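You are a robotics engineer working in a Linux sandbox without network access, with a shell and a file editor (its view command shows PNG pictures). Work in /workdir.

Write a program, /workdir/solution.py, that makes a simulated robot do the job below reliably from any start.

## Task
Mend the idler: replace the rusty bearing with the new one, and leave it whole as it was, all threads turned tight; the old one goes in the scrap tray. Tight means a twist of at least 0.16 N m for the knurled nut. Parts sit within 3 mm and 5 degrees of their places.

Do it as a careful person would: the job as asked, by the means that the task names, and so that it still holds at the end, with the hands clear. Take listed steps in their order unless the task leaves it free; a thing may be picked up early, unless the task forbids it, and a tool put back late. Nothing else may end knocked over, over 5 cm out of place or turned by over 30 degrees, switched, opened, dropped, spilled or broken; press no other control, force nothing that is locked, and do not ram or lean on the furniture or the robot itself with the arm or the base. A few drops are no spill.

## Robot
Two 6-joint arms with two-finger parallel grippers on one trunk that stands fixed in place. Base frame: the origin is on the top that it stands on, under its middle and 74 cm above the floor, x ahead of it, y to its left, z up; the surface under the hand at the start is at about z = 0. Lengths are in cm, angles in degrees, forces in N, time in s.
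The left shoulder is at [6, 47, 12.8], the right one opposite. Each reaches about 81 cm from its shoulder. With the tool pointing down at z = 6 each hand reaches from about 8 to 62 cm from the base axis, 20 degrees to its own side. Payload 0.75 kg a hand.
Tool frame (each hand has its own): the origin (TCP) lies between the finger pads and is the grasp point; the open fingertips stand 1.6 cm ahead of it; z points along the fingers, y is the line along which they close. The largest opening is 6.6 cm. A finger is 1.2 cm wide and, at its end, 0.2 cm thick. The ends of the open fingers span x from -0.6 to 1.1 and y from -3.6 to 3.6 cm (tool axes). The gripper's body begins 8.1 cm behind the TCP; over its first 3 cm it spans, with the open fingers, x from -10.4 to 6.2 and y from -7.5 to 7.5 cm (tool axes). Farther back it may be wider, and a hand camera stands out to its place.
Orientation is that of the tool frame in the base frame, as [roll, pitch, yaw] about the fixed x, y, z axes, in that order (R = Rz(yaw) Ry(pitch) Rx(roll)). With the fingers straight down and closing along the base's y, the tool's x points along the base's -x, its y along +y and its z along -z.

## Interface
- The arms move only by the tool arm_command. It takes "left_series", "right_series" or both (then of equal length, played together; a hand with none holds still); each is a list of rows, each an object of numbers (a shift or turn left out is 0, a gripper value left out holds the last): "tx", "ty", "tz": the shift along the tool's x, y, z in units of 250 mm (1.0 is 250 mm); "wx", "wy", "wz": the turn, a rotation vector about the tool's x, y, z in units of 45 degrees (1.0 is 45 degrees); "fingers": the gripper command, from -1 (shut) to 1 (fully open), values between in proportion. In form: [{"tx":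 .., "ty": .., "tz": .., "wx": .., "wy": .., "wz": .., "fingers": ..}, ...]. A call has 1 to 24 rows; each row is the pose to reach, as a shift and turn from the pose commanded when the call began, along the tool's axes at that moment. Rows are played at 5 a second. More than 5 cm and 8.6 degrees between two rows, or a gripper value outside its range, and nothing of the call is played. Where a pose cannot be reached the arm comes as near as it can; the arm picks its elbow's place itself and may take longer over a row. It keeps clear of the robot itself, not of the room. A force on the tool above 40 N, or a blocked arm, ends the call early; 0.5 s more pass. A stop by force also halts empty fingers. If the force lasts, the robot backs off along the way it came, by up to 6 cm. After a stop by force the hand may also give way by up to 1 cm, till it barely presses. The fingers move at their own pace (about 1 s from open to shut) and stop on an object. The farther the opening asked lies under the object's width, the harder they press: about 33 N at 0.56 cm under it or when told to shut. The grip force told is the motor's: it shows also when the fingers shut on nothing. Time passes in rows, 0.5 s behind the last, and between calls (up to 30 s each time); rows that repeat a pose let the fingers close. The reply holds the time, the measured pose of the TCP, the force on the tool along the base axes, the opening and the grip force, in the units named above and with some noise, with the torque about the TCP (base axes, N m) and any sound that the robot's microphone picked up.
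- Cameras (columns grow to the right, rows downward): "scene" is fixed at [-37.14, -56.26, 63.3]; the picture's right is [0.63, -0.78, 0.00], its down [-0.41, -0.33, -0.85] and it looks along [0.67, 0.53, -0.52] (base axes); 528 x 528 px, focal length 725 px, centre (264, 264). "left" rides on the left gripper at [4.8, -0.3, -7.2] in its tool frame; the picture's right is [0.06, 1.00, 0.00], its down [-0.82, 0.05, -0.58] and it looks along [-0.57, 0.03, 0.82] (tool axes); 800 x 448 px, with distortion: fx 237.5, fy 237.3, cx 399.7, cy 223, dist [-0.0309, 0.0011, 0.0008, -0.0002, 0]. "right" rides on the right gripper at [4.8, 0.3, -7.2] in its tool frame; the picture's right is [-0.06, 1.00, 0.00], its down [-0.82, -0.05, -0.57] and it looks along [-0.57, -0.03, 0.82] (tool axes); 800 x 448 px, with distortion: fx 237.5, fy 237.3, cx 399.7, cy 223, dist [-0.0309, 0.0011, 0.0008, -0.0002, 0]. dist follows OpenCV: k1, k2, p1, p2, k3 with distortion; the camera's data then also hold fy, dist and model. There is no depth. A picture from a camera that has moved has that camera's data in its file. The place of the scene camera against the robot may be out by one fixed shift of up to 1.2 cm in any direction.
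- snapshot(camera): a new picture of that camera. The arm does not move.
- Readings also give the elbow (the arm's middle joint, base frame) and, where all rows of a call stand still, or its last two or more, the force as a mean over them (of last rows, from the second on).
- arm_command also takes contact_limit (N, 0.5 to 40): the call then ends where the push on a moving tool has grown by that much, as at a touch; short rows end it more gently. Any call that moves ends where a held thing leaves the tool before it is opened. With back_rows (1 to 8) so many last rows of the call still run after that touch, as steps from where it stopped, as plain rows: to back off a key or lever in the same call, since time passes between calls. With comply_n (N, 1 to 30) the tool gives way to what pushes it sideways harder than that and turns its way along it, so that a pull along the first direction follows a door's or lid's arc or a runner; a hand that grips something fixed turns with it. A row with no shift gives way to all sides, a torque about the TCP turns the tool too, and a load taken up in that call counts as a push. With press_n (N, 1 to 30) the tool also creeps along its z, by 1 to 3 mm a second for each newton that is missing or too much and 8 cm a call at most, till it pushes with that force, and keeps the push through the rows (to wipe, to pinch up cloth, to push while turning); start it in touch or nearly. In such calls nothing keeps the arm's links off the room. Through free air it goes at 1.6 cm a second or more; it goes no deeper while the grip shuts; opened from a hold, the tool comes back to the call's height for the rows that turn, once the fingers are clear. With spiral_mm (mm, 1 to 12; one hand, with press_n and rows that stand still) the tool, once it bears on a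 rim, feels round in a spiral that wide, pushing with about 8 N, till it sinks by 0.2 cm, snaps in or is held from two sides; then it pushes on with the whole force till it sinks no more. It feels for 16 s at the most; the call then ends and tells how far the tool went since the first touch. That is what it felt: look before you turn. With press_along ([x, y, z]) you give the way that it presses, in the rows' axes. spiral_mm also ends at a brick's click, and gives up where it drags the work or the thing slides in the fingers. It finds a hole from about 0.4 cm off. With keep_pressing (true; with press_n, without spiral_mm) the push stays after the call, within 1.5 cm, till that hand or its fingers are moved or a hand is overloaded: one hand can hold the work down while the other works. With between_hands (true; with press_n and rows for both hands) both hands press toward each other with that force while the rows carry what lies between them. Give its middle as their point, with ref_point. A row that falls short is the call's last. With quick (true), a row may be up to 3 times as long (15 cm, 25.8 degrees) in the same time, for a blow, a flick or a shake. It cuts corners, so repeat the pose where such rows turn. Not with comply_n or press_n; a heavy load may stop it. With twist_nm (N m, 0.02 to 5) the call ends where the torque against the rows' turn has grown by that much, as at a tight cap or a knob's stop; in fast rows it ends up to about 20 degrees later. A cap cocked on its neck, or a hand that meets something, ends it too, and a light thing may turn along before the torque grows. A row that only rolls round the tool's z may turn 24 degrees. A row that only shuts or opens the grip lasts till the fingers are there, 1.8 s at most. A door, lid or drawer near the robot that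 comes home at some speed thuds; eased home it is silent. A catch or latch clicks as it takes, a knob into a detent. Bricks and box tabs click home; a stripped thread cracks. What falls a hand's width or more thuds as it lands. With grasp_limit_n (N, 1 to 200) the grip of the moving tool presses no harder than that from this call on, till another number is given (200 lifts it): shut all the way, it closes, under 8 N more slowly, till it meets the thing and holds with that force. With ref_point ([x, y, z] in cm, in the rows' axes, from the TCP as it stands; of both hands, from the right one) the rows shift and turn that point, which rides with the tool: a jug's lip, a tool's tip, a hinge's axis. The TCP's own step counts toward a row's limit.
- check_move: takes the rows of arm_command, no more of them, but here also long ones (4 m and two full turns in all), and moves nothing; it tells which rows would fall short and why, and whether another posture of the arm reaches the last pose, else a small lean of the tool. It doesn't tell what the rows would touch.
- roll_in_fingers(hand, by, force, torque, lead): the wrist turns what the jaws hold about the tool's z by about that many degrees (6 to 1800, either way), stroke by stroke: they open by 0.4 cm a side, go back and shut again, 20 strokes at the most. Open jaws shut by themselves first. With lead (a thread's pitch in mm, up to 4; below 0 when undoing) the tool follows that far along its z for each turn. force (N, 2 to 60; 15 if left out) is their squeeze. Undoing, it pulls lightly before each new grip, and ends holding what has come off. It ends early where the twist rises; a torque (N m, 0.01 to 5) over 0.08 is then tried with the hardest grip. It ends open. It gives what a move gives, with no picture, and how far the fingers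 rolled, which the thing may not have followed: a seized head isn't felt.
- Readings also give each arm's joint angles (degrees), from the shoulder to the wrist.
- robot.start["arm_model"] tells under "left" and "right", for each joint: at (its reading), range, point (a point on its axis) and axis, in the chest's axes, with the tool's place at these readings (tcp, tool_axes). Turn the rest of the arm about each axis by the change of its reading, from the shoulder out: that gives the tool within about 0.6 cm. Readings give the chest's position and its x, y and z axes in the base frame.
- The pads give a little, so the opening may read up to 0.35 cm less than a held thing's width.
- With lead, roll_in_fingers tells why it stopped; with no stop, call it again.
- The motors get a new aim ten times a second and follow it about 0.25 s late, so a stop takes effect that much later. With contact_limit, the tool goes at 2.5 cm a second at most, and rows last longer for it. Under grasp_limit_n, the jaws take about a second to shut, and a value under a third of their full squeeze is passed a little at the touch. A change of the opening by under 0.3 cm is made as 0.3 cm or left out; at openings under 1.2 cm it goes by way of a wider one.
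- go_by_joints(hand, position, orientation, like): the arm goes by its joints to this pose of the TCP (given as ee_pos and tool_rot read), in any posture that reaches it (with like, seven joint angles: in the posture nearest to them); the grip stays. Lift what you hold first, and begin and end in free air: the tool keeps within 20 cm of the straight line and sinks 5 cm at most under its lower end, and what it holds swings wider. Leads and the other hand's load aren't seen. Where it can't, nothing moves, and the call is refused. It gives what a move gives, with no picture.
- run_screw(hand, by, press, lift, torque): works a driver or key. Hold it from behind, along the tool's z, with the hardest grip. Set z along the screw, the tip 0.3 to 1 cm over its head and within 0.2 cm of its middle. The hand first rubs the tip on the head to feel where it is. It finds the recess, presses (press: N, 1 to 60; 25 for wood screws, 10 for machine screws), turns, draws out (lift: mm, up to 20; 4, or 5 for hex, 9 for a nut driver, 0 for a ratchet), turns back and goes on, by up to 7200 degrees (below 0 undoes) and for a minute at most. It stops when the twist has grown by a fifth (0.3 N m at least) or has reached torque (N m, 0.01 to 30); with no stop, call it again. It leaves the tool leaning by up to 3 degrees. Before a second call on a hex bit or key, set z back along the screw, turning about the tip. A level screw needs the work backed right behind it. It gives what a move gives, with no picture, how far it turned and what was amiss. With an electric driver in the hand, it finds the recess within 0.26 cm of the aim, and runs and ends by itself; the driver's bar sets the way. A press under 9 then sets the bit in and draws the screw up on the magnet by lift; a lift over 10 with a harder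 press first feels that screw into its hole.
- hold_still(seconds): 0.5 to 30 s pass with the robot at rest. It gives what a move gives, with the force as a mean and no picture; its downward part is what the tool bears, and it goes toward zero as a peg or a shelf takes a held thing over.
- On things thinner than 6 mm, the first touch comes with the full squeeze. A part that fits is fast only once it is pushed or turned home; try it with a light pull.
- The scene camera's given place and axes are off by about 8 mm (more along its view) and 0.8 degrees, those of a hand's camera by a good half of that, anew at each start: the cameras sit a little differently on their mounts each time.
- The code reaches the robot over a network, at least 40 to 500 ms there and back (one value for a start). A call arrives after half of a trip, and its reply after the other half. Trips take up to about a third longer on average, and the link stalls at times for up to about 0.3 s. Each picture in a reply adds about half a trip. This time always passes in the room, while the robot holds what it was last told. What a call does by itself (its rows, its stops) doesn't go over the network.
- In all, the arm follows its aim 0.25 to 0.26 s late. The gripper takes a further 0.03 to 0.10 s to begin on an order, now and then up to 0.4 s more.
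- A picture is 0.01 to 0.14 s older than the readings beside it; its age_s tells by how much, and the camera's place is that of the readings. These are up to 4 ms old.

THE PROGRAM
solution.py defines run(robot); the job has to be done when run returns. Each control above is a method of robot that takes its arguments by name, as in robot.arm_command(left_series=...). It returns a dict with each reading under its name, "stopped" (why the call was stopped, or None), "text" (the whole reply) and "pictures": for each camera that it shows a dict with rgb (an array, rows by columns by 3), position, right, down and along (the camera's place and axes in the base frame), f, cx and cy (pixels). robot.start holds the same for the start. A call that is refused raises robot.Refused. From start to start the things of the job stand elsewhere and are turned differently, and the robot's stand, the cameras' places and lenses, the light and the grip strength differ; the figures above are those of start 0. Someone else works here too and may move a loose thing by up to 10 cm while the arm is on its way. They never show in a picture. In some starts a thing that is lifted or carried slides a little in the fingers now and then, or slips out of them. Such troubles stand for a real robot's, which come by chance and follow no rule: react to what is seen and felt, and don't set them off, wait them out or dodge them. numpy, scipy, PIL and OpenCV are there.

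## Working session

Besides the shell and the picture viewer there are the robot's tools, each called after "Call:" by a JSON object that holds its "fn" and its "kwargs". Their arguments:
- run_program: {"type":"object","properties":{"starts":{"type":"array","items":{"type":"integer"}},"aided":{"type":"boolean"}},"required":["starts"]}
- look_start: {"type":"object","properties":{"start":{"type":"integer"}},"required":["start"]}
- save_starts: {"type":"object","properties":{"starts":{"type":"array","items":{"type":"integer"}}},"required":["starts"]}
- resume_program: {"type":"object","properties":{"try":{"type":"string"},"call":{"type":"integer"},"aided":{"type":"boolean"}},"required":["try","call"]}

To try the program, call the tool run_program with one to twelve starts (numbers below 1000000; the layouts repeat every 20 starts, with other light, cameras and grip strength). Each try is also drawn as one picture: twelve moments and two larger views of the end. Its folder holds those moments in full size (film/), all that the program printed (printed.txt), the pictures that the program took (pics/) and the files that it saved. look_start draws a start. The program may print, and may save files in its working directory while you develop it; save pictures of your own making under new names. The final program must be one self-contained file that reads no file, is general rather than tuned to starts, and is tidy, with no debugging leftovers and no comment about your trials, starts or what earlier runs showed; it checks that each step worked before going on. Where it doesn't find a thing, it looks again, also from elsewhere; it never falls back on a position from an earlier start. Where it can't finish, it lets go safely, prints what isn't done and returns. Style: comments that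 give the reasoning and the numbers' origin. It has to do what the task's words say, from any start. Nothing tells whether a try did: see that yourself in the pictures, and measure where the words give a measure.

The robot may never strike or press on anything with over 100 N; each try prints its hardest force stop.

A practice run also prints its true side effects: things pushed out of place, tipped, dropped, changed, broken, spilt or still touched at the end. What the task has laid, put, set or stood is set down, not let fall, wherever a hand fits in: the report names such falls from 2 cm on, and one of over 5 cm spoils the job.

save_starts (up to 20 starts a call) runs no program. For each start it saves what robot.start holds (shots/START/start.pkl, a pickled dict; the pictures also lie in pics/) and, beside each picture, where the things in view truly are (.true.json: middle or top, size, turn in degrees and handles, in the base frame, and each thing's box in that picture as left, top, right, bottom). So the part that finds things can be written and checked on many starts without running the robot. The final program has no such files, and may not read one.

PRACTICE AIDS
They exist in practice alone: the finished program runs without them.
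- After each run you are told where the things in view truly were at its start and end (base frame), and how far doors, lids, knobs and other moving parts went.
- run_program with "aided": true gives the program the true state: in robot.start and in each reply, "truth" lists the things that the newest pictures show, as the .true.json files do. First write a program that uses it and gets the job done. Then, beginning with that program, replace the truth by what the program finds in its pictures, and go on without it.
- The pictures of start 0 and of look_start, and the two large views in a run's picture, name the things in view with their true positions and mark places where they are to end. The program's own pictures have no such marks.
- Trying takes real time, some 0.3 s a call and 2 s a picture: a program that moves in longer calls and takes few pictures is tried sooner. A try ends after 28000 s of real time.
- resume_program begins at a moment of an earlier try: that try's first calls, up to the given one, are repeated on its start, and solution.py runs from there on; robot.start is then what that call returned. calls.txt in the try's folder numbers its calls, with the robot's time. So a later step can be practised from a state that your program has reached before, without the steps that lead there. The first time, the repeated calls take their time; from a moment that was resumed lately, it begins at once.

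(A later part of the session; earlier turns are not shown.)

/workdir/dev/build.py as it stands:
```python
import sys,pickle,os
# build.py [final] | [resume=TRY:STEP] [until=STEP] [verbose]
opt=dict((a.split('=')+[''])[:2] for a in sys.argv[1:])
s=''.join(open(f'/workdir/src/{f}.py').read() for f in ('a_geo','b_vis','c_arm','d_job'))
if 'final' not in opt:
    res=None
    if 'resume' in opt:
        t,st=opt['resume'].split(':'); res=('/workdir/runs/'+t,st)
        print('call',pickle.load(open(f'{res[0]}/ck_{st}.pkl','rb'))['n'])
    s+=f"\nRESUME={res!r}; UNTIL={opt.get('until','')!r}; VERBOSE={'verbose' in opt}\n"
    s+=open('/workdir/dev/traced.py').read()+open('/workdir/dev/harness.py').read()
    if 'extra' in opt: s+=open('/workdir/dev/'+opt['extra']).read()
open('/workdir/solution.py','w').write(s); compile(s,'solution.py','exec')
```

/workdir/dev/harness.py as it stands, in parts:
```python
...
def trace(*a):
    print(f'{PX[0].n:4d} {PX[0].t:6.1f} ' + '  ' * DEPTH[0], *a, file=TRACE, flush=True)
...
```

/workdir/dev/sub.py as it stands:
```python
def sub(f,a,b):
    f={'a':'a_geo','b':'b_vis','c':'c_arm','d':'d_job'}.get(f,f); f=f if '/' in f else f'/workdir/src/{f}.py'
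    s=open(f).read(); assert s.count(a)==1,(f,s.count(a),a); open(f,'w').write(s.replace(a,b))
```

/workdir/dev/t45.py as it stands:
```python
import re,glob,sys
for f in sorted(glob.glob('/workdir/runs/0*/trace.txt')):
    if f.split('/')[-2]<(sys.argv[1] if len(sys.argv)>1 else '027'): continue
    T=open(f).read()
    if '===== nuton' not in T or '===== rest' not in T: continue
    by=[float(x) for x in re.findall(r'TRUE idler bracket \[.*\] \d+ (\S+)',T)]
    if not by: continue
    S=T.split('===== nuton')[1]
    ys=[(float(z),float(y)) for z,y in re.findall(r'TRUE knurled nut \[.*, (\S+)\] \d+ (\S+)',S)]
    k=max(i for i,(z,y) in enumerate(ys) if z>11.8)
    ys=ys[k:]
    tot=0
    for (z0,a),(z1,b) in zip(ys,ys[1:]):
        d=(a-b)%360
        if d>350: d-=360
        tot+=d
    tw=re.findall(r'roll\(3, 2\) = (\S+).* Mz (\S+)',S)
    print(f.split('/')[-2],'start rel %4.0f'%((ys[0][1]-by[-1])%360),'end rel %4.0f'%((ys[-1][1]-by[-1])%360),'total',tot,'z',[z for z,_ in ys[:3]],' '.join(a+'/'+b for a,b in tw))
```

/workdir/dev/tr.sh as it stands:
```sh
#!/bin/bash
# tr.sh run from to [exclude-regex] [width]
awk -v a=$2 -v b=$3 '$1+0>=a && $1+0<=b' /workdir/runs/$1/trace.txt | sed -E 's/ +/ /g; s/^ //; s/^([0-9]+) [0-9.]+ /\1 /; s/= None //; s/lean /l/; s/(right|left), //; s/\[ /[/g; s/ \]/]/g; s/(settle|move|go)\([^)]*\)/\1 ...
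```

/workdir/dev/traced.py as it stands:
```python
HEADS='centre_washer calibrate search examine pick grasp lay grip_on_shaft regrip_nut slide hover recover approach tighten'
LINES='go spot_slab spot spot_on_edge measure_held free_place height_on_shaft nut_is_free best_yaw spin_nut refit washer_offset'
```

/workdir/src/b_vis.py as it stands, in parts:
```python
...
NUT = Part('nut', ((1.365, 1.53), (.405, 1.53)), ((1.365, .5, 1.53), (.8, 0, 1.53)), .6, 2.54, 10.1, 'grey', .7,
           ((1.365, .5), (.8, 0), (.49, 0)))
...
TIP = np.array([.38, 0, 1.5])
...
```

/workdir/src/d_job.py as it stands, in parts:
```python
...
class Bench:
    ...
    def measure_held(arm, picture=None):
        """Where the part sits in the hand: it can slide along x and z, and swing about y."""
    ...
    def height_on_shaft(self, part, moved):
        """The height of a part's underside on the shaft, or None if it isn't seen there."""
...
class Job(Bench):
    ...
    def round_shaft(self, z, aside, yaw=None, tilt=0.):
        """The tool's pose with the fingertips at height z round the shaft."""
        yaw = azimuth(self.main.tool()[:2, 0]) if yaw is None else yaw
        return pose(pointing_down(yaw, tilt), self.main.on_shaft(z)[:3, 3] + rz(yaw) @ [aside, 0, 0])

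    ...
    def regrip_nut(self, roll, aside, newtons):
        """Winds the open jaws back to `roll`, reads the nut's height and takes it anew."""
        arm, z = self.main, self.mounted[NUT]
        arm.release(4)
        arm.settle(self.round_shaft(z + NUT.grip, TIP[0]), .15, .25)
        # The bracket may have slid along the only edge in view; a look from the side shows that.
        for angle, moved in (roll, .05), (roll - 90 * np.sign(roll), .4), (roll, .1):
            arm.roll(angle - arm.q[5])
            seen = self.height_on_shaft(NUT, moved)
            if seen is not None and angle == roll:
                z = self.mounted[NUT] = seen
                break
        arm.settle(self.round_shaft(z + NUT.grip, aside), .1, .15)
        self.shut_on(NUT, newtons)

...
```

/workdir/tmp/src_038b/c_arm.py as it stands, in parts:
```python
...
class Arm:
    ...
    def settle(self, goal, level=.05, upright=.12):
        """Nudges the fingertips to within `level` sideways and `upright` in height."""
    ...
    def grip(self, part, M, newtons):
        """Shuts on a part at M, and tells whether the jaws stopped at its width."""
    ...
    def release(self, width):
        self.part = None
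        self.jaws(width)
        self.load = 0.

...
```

Call:
{"fn": "run_program", "kwargs": {"starts": [205,141,143,144,146,148,150,152,154,156,157,158], "aided": true}}

```text
start 205: the program ran to its end; ended at 1140 s after 585 calls; force stops 1, the hardest at 40 N; side effects: none; picture: runs/042_start205/film.png
truly, at the start (base frame, cm): idler bracket middle [41.0, 4.7, 5.5], turned -57.0 degrees; new bearing middle [38.3, 35.3, 1.5], turned -165.0 degrees; step pulley middle [41.0, 4.7, 6.4], turned -57.0 degrees; flanged bush middle [41.0, 4.7, 8.4], turned -57.0 degrees; end washer middle [41.0, 4.7, 9.9], turned -57.0 degrees; knurled nut middle [41.0, 4.7, 10.9], turned -57.0 degrees; scrap top [42.2, -27.1, 0.4], turned -122.0 degrees; scrap tray middle [42.2, -27.1, 1.3], turned -122.0 degrees; pulley leaflet middle [62.3, 1.2, 13.3], turned -87.0 degrees; spares board middle [38.6, 37.6, 0.8], turned -123.0 degrees
truly, at the end (base frame, cm): idler bracket middle [41.0, 4.8, 5.5], turned -57.0 degrees; step pulley middle [41.0, 4.8, 6.4], turned -56.0 degrees; flanged bush middle [40.9, 4.8, 8.4], turned -56.0 degrees; end washer middle [41.0, 4.7, 9.9], turned -56.0 degrees; knurled nut middle [41.0, 4.8, 10.9], turned 77.0 degrees; rusty bearing middle [42.3, -27.1, 1.0], turned -171.0 degrees; scrap top [42.2, -27.1, 0.4], turned -122.0 degrees; spares board middle [38.6, 37.6, 0.8], turned -123.0 degrees; scrap tray middle [42.2, -27.1, 1.3], turned -122.0 degrees
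survey@0 nutoff@33 stackoff@151 scrap@204 newon@310 stackon@403 nuton@471 rest@584 DONE 585 1139.9 left wall 2468 cpu 14

start 141: the program ran to its end; ended at 1109 s after 583 calls; force stops 0; side effects: none; picture: runs/042_start141/film.png
truly, at the start (base frame, cm): idler bracket middle [21.3, 5.1, 5.5], turned -130.0 degrees; new bearing middle [40.4, 29.0, 1.5], turned -142.0 degrees; step pulley middle [21.3, 5.1, 6.4], turned -130.0 degrees; flanged bush middle [21.3, 5.1, 8.4], turned -130.0 degrees; end washer middle [21.3, 5.1, 9.9], turned -130.0 degrees; knurled nut middle [21.3, 5.1, 10.9], turned -130.0 degrees; scrap top [32.1, -24.5, 0.4], turned -89.0 degrees; scrap tray middle [32.1, -24.5, 1.3], turned -89.0 degrees; pulley leaflet middle [55.7, -0.7, 13.3], turned -97.0 degrees; spares board middle [42.7, 35.7, 0.8], turned -86.0 degrees
truly, at the end (base frame, cm): idler bracket middle [20.8, 5.1, 5.5], turned -136.0 degrees; step pulley middle [20.8, 5.1, 6.4], turned -142.0 degrees; flanged bush middle [20.8, 5.1, 8.4], turned -143.0 degrees; end washer middle [20.7, 5.2, 9.9], turned -121.0 degrees; knurled nut middle [20.8, 5.1, 10.9], turned -170.0 degrees; rusty bearing middle [32.2, -24.6, 1.0], turned -124.0 degrees; scrap top [32.1, -24.5, 0.4], turned -89.0 degrees; spares board middle [42.7, 35.7, 0.8], turned -86.0 degrees; scrap tray middle [32.1, -24.5, 1.3], turned -89.0 degrees
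survey@0 nutoff@32 stackoff@110 scrap@164 newon@256 stackon@323 [337: the pulley slipped out of the left hand] nuton@467 rest@581 DONE 583 1108.6 left wall 2314 cpu 16

start 143: the program ran to its end; ended at 960 s after 518 calls; force stops 0; side effects: none; picture: runs/042_start143/film.png
truly, at the start (base frame, cm): idler bracket middle [22.4, 7.9, 5.5], turned -56.0 degrees; new bearing middle [32.6, 45.9, 1.5], turned -29.0 degrees; step pulley middle [22.4, 7.9, 6.4], turned -56.0 degrees; flanged bush middle [22.4, 7.9, 8.4], turned -56.0 degrees; end washer middle [22.4, 7.9, 9.9], turned -56.0 degrees; knurled nut middle [22.4, 7.9, 10.9], turned -56.0 degrees; scrap top [33.0, -22.7, 0.4], turned -112.0 degrees; spares board middle [30.2, 42.8, 0.8], turned -114.0 degrees; scrap tray middle [33.0, -22.7, 1.3], turned -112.0 degrees; pulley leaflet middle [55.3, -0.3, 13.3], turned -87.0 degrees
truly, at the end (base frame, cm): idler bracket middle [22.4, 7.9, 5.5], turned -56.0 degrees; step pulley middle [22.4, 7.9, 6.4], turned -50.0 degrees; flanged bush middle [22.4, 7.9, 8.4], turned -50.0 degrees; end washer middle [22.4, 7.9, 9.9], turned -52.0 degrees; knurled nut middle [22.4, 7.9, 10.9], turned 93.0 degrees; rusty bearing middle [33.3, -22.8, 1.0], turned -141.0 degrees; scrap top [33.0, -22.7, 0.4], turned -112.0 degrees; spares board middle [30.2, 42.8, 0.8], turned -114.0 degrees; scrap tray middle [33.0, -22.7, 1.3], turned -112.0 degrees
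survey@0 nutoff@32 stackoff@124 scrap@178 newon@258 stackon@341 nuton@415 rest@517 DONE 518 960.0 left wall 2078 cpu 13

start 144: the program ran to its end; ended at 971 s after 504 calls; force stops 0; side effects: none; picture: runs/042_start144/film.png
truly, at the start (base frame, cm): idler bracket middle [22.0, 5.2, 5.5], turned -102.0 degrees; new bearing middle [37.7, 40.6, 1.5], turned 142.0 degrees; step pulley middle [22.0, 5.2, 6.4], turned -102.0 degrees; flanged bush middle [22.0, 5.2, 8.4], turned -102.0 degrees; end washer middle [22.0, 5.2, 9.9], turned -102.0 degrees; knurled nut middle [22.0, 5.2, 10.9], turned -102.0 degrees; scrap top [41.9, -18.9, 0.4], turned -61.0 degrees; scrap tray middle [41.9, -18.9, 1.3], turned -61.0 degrees; spares board middle [36.6, 34.6, 0.8], turned -70.0 degrees; pulley leaflet middle [57.7, 8.7, 13.3], turned -86.0 degrees
truly, at the end (base frame, cm): idler bracket middle [22.0, 5.2, 5.5], turned -102.0 degrees; step pulley middle [22.0, 5.2, 6.4], turned -107.0 degrees; end washer middle [22.0, 5.2, 9.9], turned -106.0 degrees; knurled nut middle [22.0, 5.2, 10.9], turned 63.0 degrees; rusty bearing middle [42.0, -18.8, 1.0], turned -156.0 degrees; scrap top [41.9, -18.9, 0.4], turned -61.0 degrees; spares board middle [36.6, 34.6, 0.8], turned -70.0 degrees; scrap tray middle [41.9, -18.9, 1.3], turned -61.0 degrees; pulley leaflet middle [57.7, 8.7, 13.3], turned -86.0 degrees
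survey@0 nutoff@32 stackoff@121 scrap@171 newon@260 stackon@329 nuton@402 rest@502 DONE 504 970.9 left wall 2145 cpu 14

start 146: the program ran to its end; ended at 953 s after 528 calls; force stops 0; side effects: none; picture: runs/042_start146/film.png
truly, at the start (base frame, cm): idler bracket middle [23.3, 1.7, 5.5], turned -159.0 degrees; new bearing middle [34.4, 37.9, 1.5], turned -13.0 degrees; step pulley middle [23.3, 1.7, 6.4], turned -159.0 degrees; flanged bush middle [23.3, 1.7, 8.4], turned -159.0 degrees; end washer middle [23.3, 1.7, 9.9], turned -159.0 degrees; knurled nut middle [23.3, 1.7, 10.9], turned -159.0 degrees; scrap top [29.8, -23.5, 0.4], turned -92.0 degrees; scrap tray middle [29.8, -23.5, 1.3], turned -92.0 degrees; pulley leaflet middle [49.3, -1.4, 13.3], turned -89.0 degrees; spares board middle [30.0, 36.5, 0.8], turned -91.0 degrees
truly, at the end (base frame, cm): idler bracket middle [23.3, 1.8, 5.5], turned -159.0 degrees; step pulley middle [23.3, 1.8, 6.4], turned -159.0 degrees; flanged bush middle [23.3, 1.8, 8.4], turned -159.0 degrees; end washer middle [23.3, 1.8, 9.9], turned -160.0 degrees; knurled nut middle [23.3, 1.8, 10.9], turned 15.0 degrees; rusty bearing middle [30.0, -23.6, 1.0], turned 102.0 degrees; scrap top [29.8, -23.5, 0.4], turned -92.0 degrees; spares board middle [30.0, 36.5, 0.8], turned -91.0 degrees; scrap tray middle [29.8, -23.5, 1.3], turned -92.0 degrees; pulley leaflet middle [49.3, -1.4, 13.3], turned -89.0 degrees
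survey@0 nutoff@32 stackoff@120 scrap@180 newon@279 stackon@358 nuton@416 rest@526 DONE 528 953.1 left wall 2108 cpu 13

start 148: the program ran to its end; ended at 846 s after 485 calls; force stops 0; side effects: none; picture: runs/042_start148/film.png
truly, at the start (base frame, cm): idler bracket middle [23.5, 17.2, 5.5], turned -132.0 degrees; new bearing middle [32.3, 39.9, 1.5], turned 58.0 degrees; step pulley middle [23.5, 17.2, 6.4], turned -132.0 degrees; flanged bush middle [23.5, 17.2, 8.4], turned -132.0 degrees; end washer middle [23.5, 17.2, 9.9], turned -132.0 degrees; knurled nut middle [23.5, 17.2, 10.9], turned -132.0 degrees; scrap top [28.0, -22.1, 0.4], turned -114.0 degrees; spares board middle [31.3, 35.6, 0.8], turned -99.0 degrees; pulley leaflet middle [49.6, 12.8, 13.3], turned -92.0 degrees; scrap tray middle [28.0, -22.1, 1.3], turned -114.0 degrees
truly, at the end (base frame, cm): idler bracket middle [23.5, 17.2, 5.5], turned -132.0 degrees; step pulley middle [23.5, 17.2, 6.4], turned -132.0 degrees; flanged bush middle [23.5, 17.2, 8.4], turned -132.0 degrees; end washer middle [23.5, 17.2, 9.9], turned -133.0 degrees; knurled nut middle [23.5, 17.2, 10.9], turned 50.0 degrees; rusty bearing middle [28.1, -22.1, 1.0], turned 148.0 degrees; scrap top [28.0, -22.1, 0.4], turned -114.0 degrees; spares board middle [31.3, 35.6, 0.8], turned -99.0 degrees; scrap tray middle [28.0, -22.1, 1.3], turned -114.0 degrees; pulley leaflet middle [49.6, 12.8, 13.3], turned -92.0 degrees
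survey@0 nutoff@33 stackoff@113 scrap@155 newon@236 stackon@306 nuton@380 rest@484 DONE 485 845.6 left wall 1879 cpu 13

start 150: the program ran to its end; ended at 935 s after 558 calls; force stops 0; side effects: none; picture: runs/042_start150/film.png
truly, at the start (base frame, cm): idler bracket middle [26.4, 3.2, 5.5], turned -101.0 degrees; new bearing middle [24.0, 37.5, 1.2], turned 123.0 degrees; step pulley middle [26.4, 3.2, 6.4], turned -101.0 degrees; flanged bush middle [26.4, 3.2, 8.4], turned -101.0 degrees; end washer middle [26.4, 3.2, 9.9], turned -101.0 degrees; knurled nut middle [26.4, 3.2, 10.9], turned -101.0 degrees; scrap top [39.4, -20.9, 0.4], turned -62.0 degrees; scrap tray middle [39.4, -20.9, 1.3], turned -62.0 degrees; pulley leaflet middle [52.5, 16.0, 13.3], turned -83.0 degrees
truly, at the end (base frame, cm): idler bracket middle [26.3, 3.3, 5.5], turned -101.0 degrees; step pulley middle [26.4, 3.3, 6.4], turned -102.0 degrees; end washer middle [26.4, 3.3, 9.9], turned -102.0 degrees; knurled nut middle [26.3, 3.3, 10.9], turned 64.0 degrees; rusty bearing middle [39.6, -20.8, 1.0], turned -70.0 degrees; scrap top [39.4, -20.9, 0.4], turned -62.0 degrees; spares board middle [28.1, 42.1, 0.8], turned -64.0 degrees; scrap tray middle [39.4, -20.9, 1.3], turned -62.0 degrees; pulley leaflet middle [52.5, 16.0, 13.3], turned -83.0 degrees
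survey@0 nutoff@32 stackoff@123 scrap@170 newon@260 stackon@386 nuton@448 rest@557 DONE 558 935.1 left wall 2062 cpu 14

start 152: the program ran to its end; ended at 980 s after 489 calls; force stops 0; side effects: none; picture: runs/042_start152/film.png
truly, at the start (base frame, cm): idler bracket middle [26.5, 7.8, 5.5], turned -112.0 degrees; new bearing middle [27.2, 28.1, 1.5], turned -140.0 degrees; step pulley middle [26.5, 7.8, 6.4], turned -112.0 degrees; flanged bush middle [26.5, 7.8, 8.4], turned -112.0 degrees; end washer middle [26.5, 7.8, 9.9], turned -112.0 degrees; knurled nut middle [26.5, 7.8, 10.9], turned -112.0 degrees; scrap top [33.7, -26.7, 0.4], turned -75.0 degrees; pulley leaflet middle [50.0, 8.9, 13.3], turned -83.0 degrees; scrap tray middle [33.7, -26.7, 1.3], turned -75.0 degrees; spares board middle [26.8, 31.6, 0.8], turned -95.0 degrees
truly, at the end (base frame, cm): idler bracket middle [26.5, 7.8, 5.5], turned -112.0 degrees; step pulley middle [26.6, 7.8, 6.4], turned -112.0 degrees; end washer middle [26.5, 7.8, 9.9], turned -112.0 degrees; knurled nut middle [26.5, 7.8, 10.9], turned 63.0 degrees; rusty bearing middle [33.8, -26.6, 1.0], turned -59.0 degrees; scrap top [33.7, -26.7, 0.4], turned -75.0 degrees; spares board middle [26.8, 31.6, 0.8], turned -95.0 degrees; scrap tray middle [33.7, -26.7, 1.3], turned -75.0 degrees; pulley leaflet middle [50.0, 8.9, 13.3], turned -83.0 degrees
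survey@0 nutoff@32 stackoff@117 scrap@165 newon@244 stackon@321 nuton@377 rest@488 DONE 489 979.3 left wall 2111 cpu 14

start 154: the program ran to its end; ended at 808 s after 474 calls; force stops 0; side effects: none; picture: runs/042_start154/film.png
truly, at the start (base frame, cm): idler bracket middle [12.7, 17.8, 5.5], turned -93.0 degrees; new bearing middle [26.8, 27.8, 1.5], turned 9.0 degrees; step pulley middle [12.7, 17.8, 6.4], turned -93.0 degrees; end washer middle [12.7, 17.8, 9.9], turned -93.0 degrees; knurled nut middle [12.7, 17.8, 10.9], turned -93.0 degrees; scrap top [16.7, -29.8, 0.4], turned -92.0 degrees; spares board middle [26.6, 35.3, 0.8], turned -117.0 degrees; scrap tray middle [16.7, -29.8, 1.3], turned -92.0 degrees
truly, at the end (base frame, cm): idler bracket middle [12.6, 17.9, 5.5], turned -93.0 degrees; step pulley middle [12.6, 17.8, 6.4], turned -94.0 degrees; end washer middle [12.7, 17.9, 9.9], turned -94.0 degrees; knurled nut middle [12.6, 17.9, 10.9], turned 87.0 degrees; rusty bearing middle [16.8, -29.7, 1.0], turned -89.0 degrees; scrap top [16.7, -29.8, 0.4], turned -92.0 degrees; spares board middle [26.6, 35.3, 0.8], turned -117.0 degrees; scrap tray middle [16.7, -29.8, 1.3], turned -92.0 degrees; pulley leaflet middle [39.3, -7.2, 13.3], turned -97.0 degrees
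survey@0 nutoff@32 stackoff@115 scrap@154 newon@233 stackon@313 nuton@375 rest@473 DONE 474 807.7 left wall 1874 cpu 13

start 156: the program ran to its end; ended at 869 s after 514 calls; force stops 0; side effects: none; picture: runs/042_start156/film.png
truly, at the start (base frame, cm): idler bracket middle [15.0, -5.7, 5.5], turned -137.0 degrees; new bearing middle [25.0, 35.5, 1.0], turned -164.0 degrees; step pulley middle [15.0, -5.7, 6.4], turned -137.0 degrees; flanged bush middle [15.0, -5.7, 8.4], turned -137.0 degrees; end washer middle [15.0, -5.7, 9.9], turned -137.0 degrees; knurled nut middle [15.0, -5.7, 10.9], turned -137.0 degrees; scrap top [25.7, -26.3, 0.4], turned -91.0 degrees; spares board middle [33.4, 32.3, 0.8], turned -66.0 degrees; scrap tray middle [25.7, -26.3, 1.3], turned -91.0 degrees; pulley leaflet middle [48.4, -12.4, 13.3], turned -92.0 degrees
truly, at the end (base frame, cm): idler bracket middle [14.3, -5.8, 5.5], turned -131.0 degrees; new bearing middle [14.4, -5.8, 3.4], turned 121.0 degrees; step pulley middle [14.3, -5.8, 6.4], turned -133.0 degrees; flanged bush middle [14.3, -5.8, 8.4], turned -133.0 degrees; end washer middle [14.3, -5.8, 9.9], turned -132.0 degrees; knurled nut middle [14.3, -5.8, 10.9], turned -7.0 degrees; rusty bearing middle [26.0, -26.3, 1.0], turned 146.0 degrees; scrap top [25.7, -26.3, 0.4], turned -91.0 degrees; spares board middle [33.4, 32.3, 0.8], turned -66.0 degrees; scrap tray middle [25.7, -26.3, 1.3], turned -91.0 degrees; pulley leaflet middle [48.4, -12.4, 13.3], turned -92.0 degrees
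survey@0 nutoff@32 stackoff@130 scrap@181 newon@236 stackon@341 nuton@404 rest@512 DONE 514 868.9 right wall 2068 cpu 14

start 157: the program ran to its end; ended at 877 s after 499 calls; force stops 0; side effects: none; picture: runs/042_start157/film.png
truly, at the start (base frame, cm): idler bracket middle [16.6, 8.7, 5.5], turned -113.0 degrees; new bearing middle [29.5, 28.7, 1.1], turned 31.0 degrees; step pulley middle [16.6, 8.7, 6.4], turned -113.0 degrees; flanged bush middle [16.6, 8.7, 8.4], turned -113.0 degrees; end washer middle [16.6, 8.7, 9.9], turned -113.0 degrees; knurled nut middle [16.6, 8.7, 10.9], turned -113.0 degrees; scrap top [38.2, -28.5, 0.4], turned -85.0 degrees; pulley leaflet middle [52.5, 10.6, 13.3], turned -91.0 degrees; spares board middle [35.2, 31.1, 0.8], turned -86.0 degrees; scrap tray middle [38.2, -28.5, 1.3], turned -85.0 degrees
truly, at the end (base frame, cm): idler bracket middle [16.5, 9.1, 5.5], turned -116.0 degrees; step pulley middle [16.5, 9.1, 6.4], turned -121.0 degrees; flanged bush middle [16.5, 9.1, 8.4], turned -121.0 degrees; end washer middle [16.5, 9.1, 9.9], turned -120.0 degrees; knurled nut middle [16.5, 9.1, 10.9], turned 56.0 degrees; rusty bearing middle [38.2, -28.6, 1.0], turned -158.0 degrees; scrap top [38.2, -28.5, 0.4], turned -85.0 degrees; spares board middle [35.2, 31.1, 0.8], turned -86.0 degrees; scrap tray middle [38.2, -28.5, 1.3], turned -85.0 degrees; pulley leaflet middle [52.5, 10.6, 13.3], turned -91.0 degrees
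survey@0 nutoff@32 stackoff@116 scrap@162 newon@241 stackon@343 nuton@398 rest@496 DONE 499 877.2 left wall 1945 cpu 14

start 158: the program ran to its end; ended at 895 s after 522 calls; force stops 0; side effects: none; picture: runs/042_start158/film.png
truly, at the start (base frame, cm): idler bracket middle [24.7, -1.2, 5.5], turned -115.0 degrees; new bearing middle [25.1, 44.0, 1.3], turned 8.0 degrees; step pulley middle [24.7, -1.2, 6.4], turned -115.0 degrees; flanged bush middle [24.7, -1.2, 8.4], turned -115.0 degrees; end washer middle [24.7, -1.2, 9.9], turned -115.0 degrees; knurled nut middle [24.7, -1.2, 10.9], turned -115.0 degrees; scrap top [31.2, -24.5, 0.4], turned -75.0 degrees; pulley leaflet middle [49.3, 0.0, 13.3], turned -86.0 degrees; scrap tray middle [31.2, -24.5, 1.3], turned -75.0 degrees; spares board middle [28.6, 37.5, 0.8], turned -69.0 degrees
truly, at the end (base frame, cm): idler bracket middle [24.7, -1.2, 5.5], turned -115.0 degrees; new bearing middle [24.7, -1.2, 3.4], turned -37.0 degrees; step pulley middle [24.7, -1.2, 6.4], turned -118.0 degrees; flanged bush middle [24.7, -1.2, 8.4], turned -118.0 degrees; end washer middle [24.7, -1.1, 9.9], turned -118.0 degrees; knurled nut middle [24.7, -1.2, 10.9], turned 55.0 degrees; rusty bearing middle [31.4, -24.2, 1.0], turned -153.0 degrees; scrap top [31.2, -24.5, 0.4], turned -75.0 degrees; spares board middle [28.6, 37.5, 0.8], turned -69.0 degrees; scrap tray middle [31.2, -24.5, 1.3], turned -75.0 degrees; pulley leaflet middle [49.3, 0.0, 13.3], turned -86.0 degrees
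survey@0 nutoff@32 stackoff@113 scrap@177 newon@228 stackon@334 nuton@413 rest@520 DONE 522 895.0 right wall 2146 cpu 13
```

```bash
cd /workdir && cat > dev/rep.sh <<'E'
#!/bin/bash
cd /workdir; python3 dev/t45.py $1 | sed -E 's/start rel.*total/total/; s/z \[.*\]//' | cut -c1-150; grep -c "sighted False" runs/$1*/trace.txt | grep -v ":0"; grep -E "STOPPED|SOUND|DETOUR|HIGHWAY|centre_washer\(|grasp = False|grip.*= False|examine = None|height_on_shaft.*= None|measure_held.*= False" runs/$1*/trace.txt | grep -v "torque grew" | sed -E "s/ +/ /g; s/runs.$1_start//; s/.trace.txt//; s/; the commanded pose is now the measured one//; s/\(the readings are from after the stop\)//" | cut -c1-150
E
chmod +x dev/rep.sh; dev/rep.sh 042; for r in 141 156 157; do grep -E "TRUE idler|=====|TROUBLE" runs/042_start$r/trace.txt | sed -E 's/ +/ /g; s/TRUE idler bracket//' | tr '\n' ';'; echo; done
```

```text
042_start141 total 2348.0  2.05/0.17 3.18/0.17 2.99/0.13 2.58/0.30 2.71/0.35
042_start143 total 2162.0  1.69/0.27 3.01/0.25 2.91/0.31 3.02/0.35 3.17/0.38 2.53/0.44
042_start144 total 2155.0  1.85/0.23 2.83/0.34 2.81/0.32
042_start146 total 2161.0  2.07/0.32 2.57/0.34 2.91/0.29 3.25/0.36 1.93/0.55
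042_start148 total 2163.0  2.32/0.13 3.37/0.04 2.62/0.19 2.43/0.29 3.15/0.30 2.83/0.30 2.65/0.47
042_start150 total 2161.0  1.64/0.33 2.98/0.32 2.54/0.49
042_start152 total 2161.0  1.76/0.35 2.82/0.34 2.87/0.33
042_start154 total 2155.0  1.62/0.35 2.76/0.30
042_start156 total 2161.0  1.73/0.33 2.80/0.33
042_start157 total 2159.0  1.47/0.40
042_start158 total 2153.0  1.55/0.31
042_start205 total 2155.0  1.59/0.34 2.88/0.35
runs/042_start141/trace.txt:1
runs/042_start156/trace.txt:1
141: 337 676.3 STOPPED stopped in row 7 (left hand): the held thing left the tool F [1.6, -3.9, 1.0]
141: 343 685.4 height_on_shaft(pulley, 0.20) = None tip [-0.18 1.78 14.3 ] lean 0.2 q5 1 open 4.73 Mz 0.00 
141: 395 769.1 > centre_washer(left, [ 7.02 14.77 -0.05]/0.0, [ 0.11 -0.17 -0.19])
141: 532 1009.5 height_on_shaft(nut, 0.05) = None tip [ 0.18 -0.35 10.94] lean 0.2 q5 -166 open 4.01 Mz 0.00 
144: 268 533.2 < examine = None tip [15.04 34.63 4.93] lean 9.9 q5 -58 open 4.97 Mz 0.00 
152: 385 762.8 < examine = None tip [-14.67 10.49 4.95] lean 10.4 q5 -56 open 5.00 Mz 0.05 
156: 471 794.6 height_on_shaft(nut, 0.05) = None tip [ 0.28 0.37 10.88] lean 0.6 q5 -166 open 4.02 Mz -0.08 
205: 101 228.5 STOPPED stopped in row 2 (left hand): the force on the tool passed its limit at 40 N  F [-10.9, 11.8, -0.4]
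 0 0.0 ===== survey; 4 9.7  [21.3, 5.1, 5.5] 0 -130.0; 32 79.2 ===== nutoff; 110 244.9 ===== stackoff; 164 323.4 ===== scrap; 195 398.1  [21.4, 5.1, 5.5] 0 -131.0; 256 519.2 ===== newon; 323 652.9 ===== stackon; 337 676.3 TROUBLE the pulley slipped out of the left hand; 467 874.9 ===== nuton; 519 976.5  [21.2, 5.1, 5.5] 0 -132.0; 532 1009.5  [20.8, 5.1, 5.5] 0 -136.0; 581 1101.4 ===== rest;
 0 0.0 ===== survey; 4 8.5  [15.0, -5.7, 5.5] 0 -137.0; 32 69.5 ===== nutoff; 130 246.3 ===== stackoff; 181 307.1 ===== scrap; 236 416.3 ===== newon; 341 607.6 ===== stackon; 404 675.1 ===== nuton; 447 744.8  [14.7, -5.7, 5.5] 0 -135.0; 471 794.6  [14.3, -5.8, 5.5] 0 -131.0; 512 862.1 ===== rest;
 0 0.0 ===== survey; 4 8.4  [16.6, 8.7, 5.5] 0 -113.0; 32 73.3 ===== nutoff; 94 194.7  [16.7, 8.7, 5.5] 0 -113.0; 116 232.8 ===== stackoff; 162 292.2 ===== scrap; 241 440.7 ===== newon; 343 614.5 ===== stackon; 398 681.2 ===== nuton; 463 803.1  [16.6, 8.7, 5.5] 0 -114.0; 471 821.0  [16.7, 8.8, 5.5] 0 -113.0; 489 860.6  [16.5, 9.1, 5.5] 0 -116.0; 496 869.5 ===== rest;
```

```bash
cd /workdir && dev/tr.sh 042_start141 505 545 "refit|sighted True|regrip|spin" 150 | grep -vE "TRUE (flan|end|step|rusty|scrap|spares)" | head -60;  dev/tr.sh 042_start156 436 478 "refit|sighted True|regrip|spin|settle" 150 | grep -vE "TRUE (flan|end|step|rusty|scrap|spares)" | head -60
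```

```text
505 nut_is_free() = False tip [0.15 -0.35 11.56] l2.1 q5 165 open 2.47 Mz 0.01 part [-0.07 0.01 10.71]/1.3 
506 settle tip [0.19 -0.37 11.58] l2.0 q5 165 open 3.98 Mz 0.00 
507 roll(-331.14) = -330.69 tip [-0.02 -0.4 11.57] l2.1 q5 -166 open 3.98 Mz -0.03 
508 TRUE knurled nut [21.4, 5.1, 11.6] 0 52.0
508 height_on_shaft(nut, 0.05) = 10.80 tip [-0.01 -0.46 11.56] l2.1 q5 -166 open 3.98 Mz -0.03 
511 settle tip [-0.01 -0.3 11.47] l0.4 q5 -165 open 3.98 Mz 0.01 
512 grip(nut, [20.55 5.07 10.8]/0.0, 18) = True tip [-0.01 -0.29 11.46] l0.3 q5 -165 open 2.57 Mz -0.02 part [-0.04 -0. 10.8]/0.0 
514 roll(332, 20, twist_nm=0.10) = 331.12 tip [-0.11 -0.22 11.39] l0.7 q5 166 open 2.52 Mz 0.05 part [-0.27 0.02 10.72]/0.3 
517 settle tip [0.23 -0.45 11.3] l0.2 q5 166 open 4.01 Mz -0.03 
518 roll(-332.24) = -332.28 tip [-0.06 -0.36 11.23] l0.2 q5 -166 open 4.01 Mz -0.03 
519 TRUE idler bracket [21.2, 5.1, 5.5] 0 -132.0
519 TRUE new bearing [21.2, 5.1, 3.4] 0 0
519 TRUE knurled nut [21.2, 5.1, 11.4] 0 87.0
519 height_on_shaft(nut, 0.05) = 10.67 tip [0.12 -0.33 11.23] l0.2 q5 -166 open 4.01 Mz -0.03 
519 settle tip [0.12 -0.33 11.23] l0.2 q5 -166 open 4.01 Mz -0.03 
520 grip(nut, [20.39 5.03 10.67]/0.0, 18) = True tip [-0.01 -0.4 11.19] l0.4 q5 -166 open 2.57 Mz -0.04 part [-0.06 -0.01 10.67]/0.4 
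522 roll(332, 20, twist_nm=0.10) = 331.45 tip [0.18 -0.39 11.14] l0.5 q5 165 open 2.50 Mz 0.07 part [-0.05 -0.06 10.62]/0.4 
523 settle tip [0.16 -0.3 11.14] l0.5 q5 166 open 4.01 Mz 0.02 
524 roll(-331.76) = -331.69 tip [0.04 -0.24 11.03] l0.5 q5 -166 open 4.01 Mz 0.03 
525 TRUE knurled nut [21.2, 5.1, 11.3] 0 122.0
525 height_on_shaft(nut, 0.05) = 10.58 tip [-0.01 -0.26 11.06] l0.5 q5 -166 open 4.01 Mz 0.03 
525 settle tip [-0.01 -0.26 11.06] l0.5 q5 -166 open 4.01 Mz 0.03 
526 grip(nut, [20.43 5.05 10.58]/0.0, 18) = True tip [-0.04 -0.28 11.05] l0.6 q5 -166 open 2.59 Mz -0.01 part [-0.08 -0.01 10.58]/0.5 
528 roll(332, 20, twist_nm=0.10) = 331.53 tip [-0.45 -0.12 10.98] l1.5 q5 166 open 2.52 Mz 0.09 part [-0.61 0.11 10.52]/1.1 
530 settle tip [0.33 -0.25 10.98] l0.3 q5 166 open 4.01 Mz -0.02 
531 roll(-331.78) = -331.51 tip [0.18 -0.35 10.94] l0.2 q5 -166 open 4.01 Mz 0.00 
532 TRUE idler bracket [20.8, 5.1, 5.5] 0 -136.0
532 TRUE new bearing [20.8, 5.1, 3.4] 0 0
532 TRUE knurled nut [20.8, 5.1, 11.2] 0 -176.0
532 sighted False shift [0. 0. -0.]
532 height_on_shaft(nut, 0.05) tip [0.18 -0.35 10.94] l0.2 q5 -166 open 4.01 Mz 0.00 
533 roll(89.73) = 89.05 tip [-0.22 -0.05 10.94] l0.3 q5 -77 open 4.01 Mz 0.01 
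534 height_on_shaft(nut, 0.40) = 10.45 tip [0.27 -0.06 10.92] l0.3 q5 -77 open 4.01 Mz 0.01 
535 roll(-89.32) = -88.84 tip [0.67 -0.39 10.92] l0.2 q5 -166 open 4.01 Mz -0.05 
536 TRUE knurled nut [20.8, 5.1, 11.2] 0 -170.0
536 height_on_shaft(nut, 0.10) = 10.48 tip [0.64 -0.37 10.93] l0.2 q5 -166 open 4.01 Mz -0.05 
540 settle tip [0.05 -0.29 11.04] l0.1 q5 -166 open 4.01 Mz -0.03 
541 grip(nut, [19.96 5.05 10.48]/0.0, 18) = True tip [-0.04 -0.28 11.03] l0.2 q5 -166 open 2.61 Mz -0.03 part [-0.07 -0.01 10.48]/0.2 
543 roll(332, 20, twist_nm=0.10) = 331.54 tip [0.17 -0.37 10.97] l0.4 q5 165 open 2.50 Mz 0.03 part [0.02 -0.15 10.41]/0.4 
544 settle tip [0.16 -0.29 10.99] l0.1 q5 165 open 4.00 Mz -0.03 
545 roll(-331.22) = -330.94 tip [-0.11 -0.26 11.] l0.2 q5 -166 open 4.00 Mz 0.01 
443 nut_is_free() = False tip [-0.25 0.11 11.31] l0.1 q5 166 open 2.48 Mz 0.04 part [-0.24 -0.16 10.81]/0.4 
446 roll(-332.25) = -332.08 tip [0.13 0.42 11.23] l0.4 q5 -166 open 3.98 Mz 0.02 
447 TRUE idler bracket [14.7, -5.7, 5.5] 0 -135.0
447 TRUE new bearing [14.8, -5.7, 3.4] 0 0
447 TRUE knurled nut [14.7, -5.7, 11.5] 0 21.0
447 height_on_shaft(nut, 0.05) = 10.80 tip [0.38 0.41 11.26] l0.4 q5 -166 open 3.98 Mz 0.02 
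449 grip(nut, [14.9 -5.36 10.8]/0.0, 18) = True tip [0.14 0.25 11.3] l0.5 q5 -166 open 2.58 Mz 0.02 part [0.02 -0.01 10.8]/0.0 
451 roll(332, 20, twist_nm=0.10) = 330.86 tip [-0. 0.3 11.23] l0.3 q5 165 open 2.51 Mz 0.08 part [0.02 0.01 10.72]/0.3 
454 roll(-331.69) = -331.12 tip [0.25 0.25 11.08] l0.3 q5 -165 open 4.02 Mz -0.06 
455 TRUE knurled nut [14.7, -5.7, 11.4] 0 57.0
455 height_on_shaft(nut, 0.05) = 10.67 tip [0.27 0.29 11.06] l0.3 q5 -165 open 4.02 Mz -0.06 
459 grip(nut, [14.9 -5.4 10.67]/0.0, 18) = True tip [0.21 0.37 11.33] l0.3 q5 -166 open 2.58 Mz -0.02 part [0.04 -0.02 10.67]/0.1 
461 roll(332, 20, twist_nm=0.10) = 331.35 tip [-0. 0.44 11.23] l0.4 q5 166 open 2.51 Mz 0.03 part [0.03 0.01 10.56]/0.2 
463 roll(-331.53) = -330.91 tip [0.14 0.18 11.07] l0.2 q5 -165 open 4.02 Mz -0.02 
464 TRUE knurled nut [14.7, -5.7, 11.3] 0 91.0
464 height_on_shaft(nut, 0.05) = 10.54 tip [0.11 0.21 11.06] l0.2 q5 -165 open 4.02 Mz -0.02 
465 grip(nut, [14.92 -5.42 10.54]/0.0, 18) = True tip [0.1 0.21 11.05] l0.2 q5 -166 open 2.59 Mz -0.03 part [0. -0. 10.54]/0.1 
467 roll(332, 20, twist_nm=0.10) = 331.04 tip [-0.41 0.02 10.92] l0.9 q5 165 open 2.53 Mz 0.09 part [-0.4 -0.21 10.41]/0.8 
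470 roll(-331.91) = -331.49 tip [0.28 0.37 10.89] l0.6 q5 -166 open 4.02 Mz -0.08 
471 TRUE idler bracket [14.3, -5.8, 5.5] 0 -131.0
471 TRUE new bearing [14.4, -5.8, 3.4] 0 0
471 TRUE knurled nut [14.3, -5.8, 11.2] 0 130.0
471 sighted False shift [-0. 0. -0.]
471 height_on_shaft(nut, 0.05) tip [0.28 0.37 10.88] l0.6 q5 -166 open 4.02 Mz -0.08 
472 roll(89.57) = 88.48 tip [0.51 -0.09 10.9] l0.7 q5 -77 open 4.02 Mz -0.01 
473 height_on_shaft(nut, 0.40) = 10.39 tip [0.89 -0.07 10.9] l0.6 q5 -77 open 4.02 Mz -0.01 
474 roll(-88.91) = -87.94 tip [0.71 0.42 10.87] l0.7 q5 -165 open 4.02 Mz -0.05 
475 height_on_shaft(nut, 0.10) = 10.41 tip [0.72 0.42 10.85] l0.7 q5 -165 open 4.02 Mz -0.05 
```

```bash
cd /workdir && python3 - <<'E'
exec(open('/workdir/dev/sub.py').read())
sub('d','''        arm.release(4)
        arm.settle(self.round_shaft(z + NUT.grip, TIP[0])''','''        arm.release(4.5)
        arm.settle(self.round_shaft(z + NUT.grip, TIP[0])''')
E
cp -r src tmp/src_042; python3 dev/build.py
```

```text
(no output)
```

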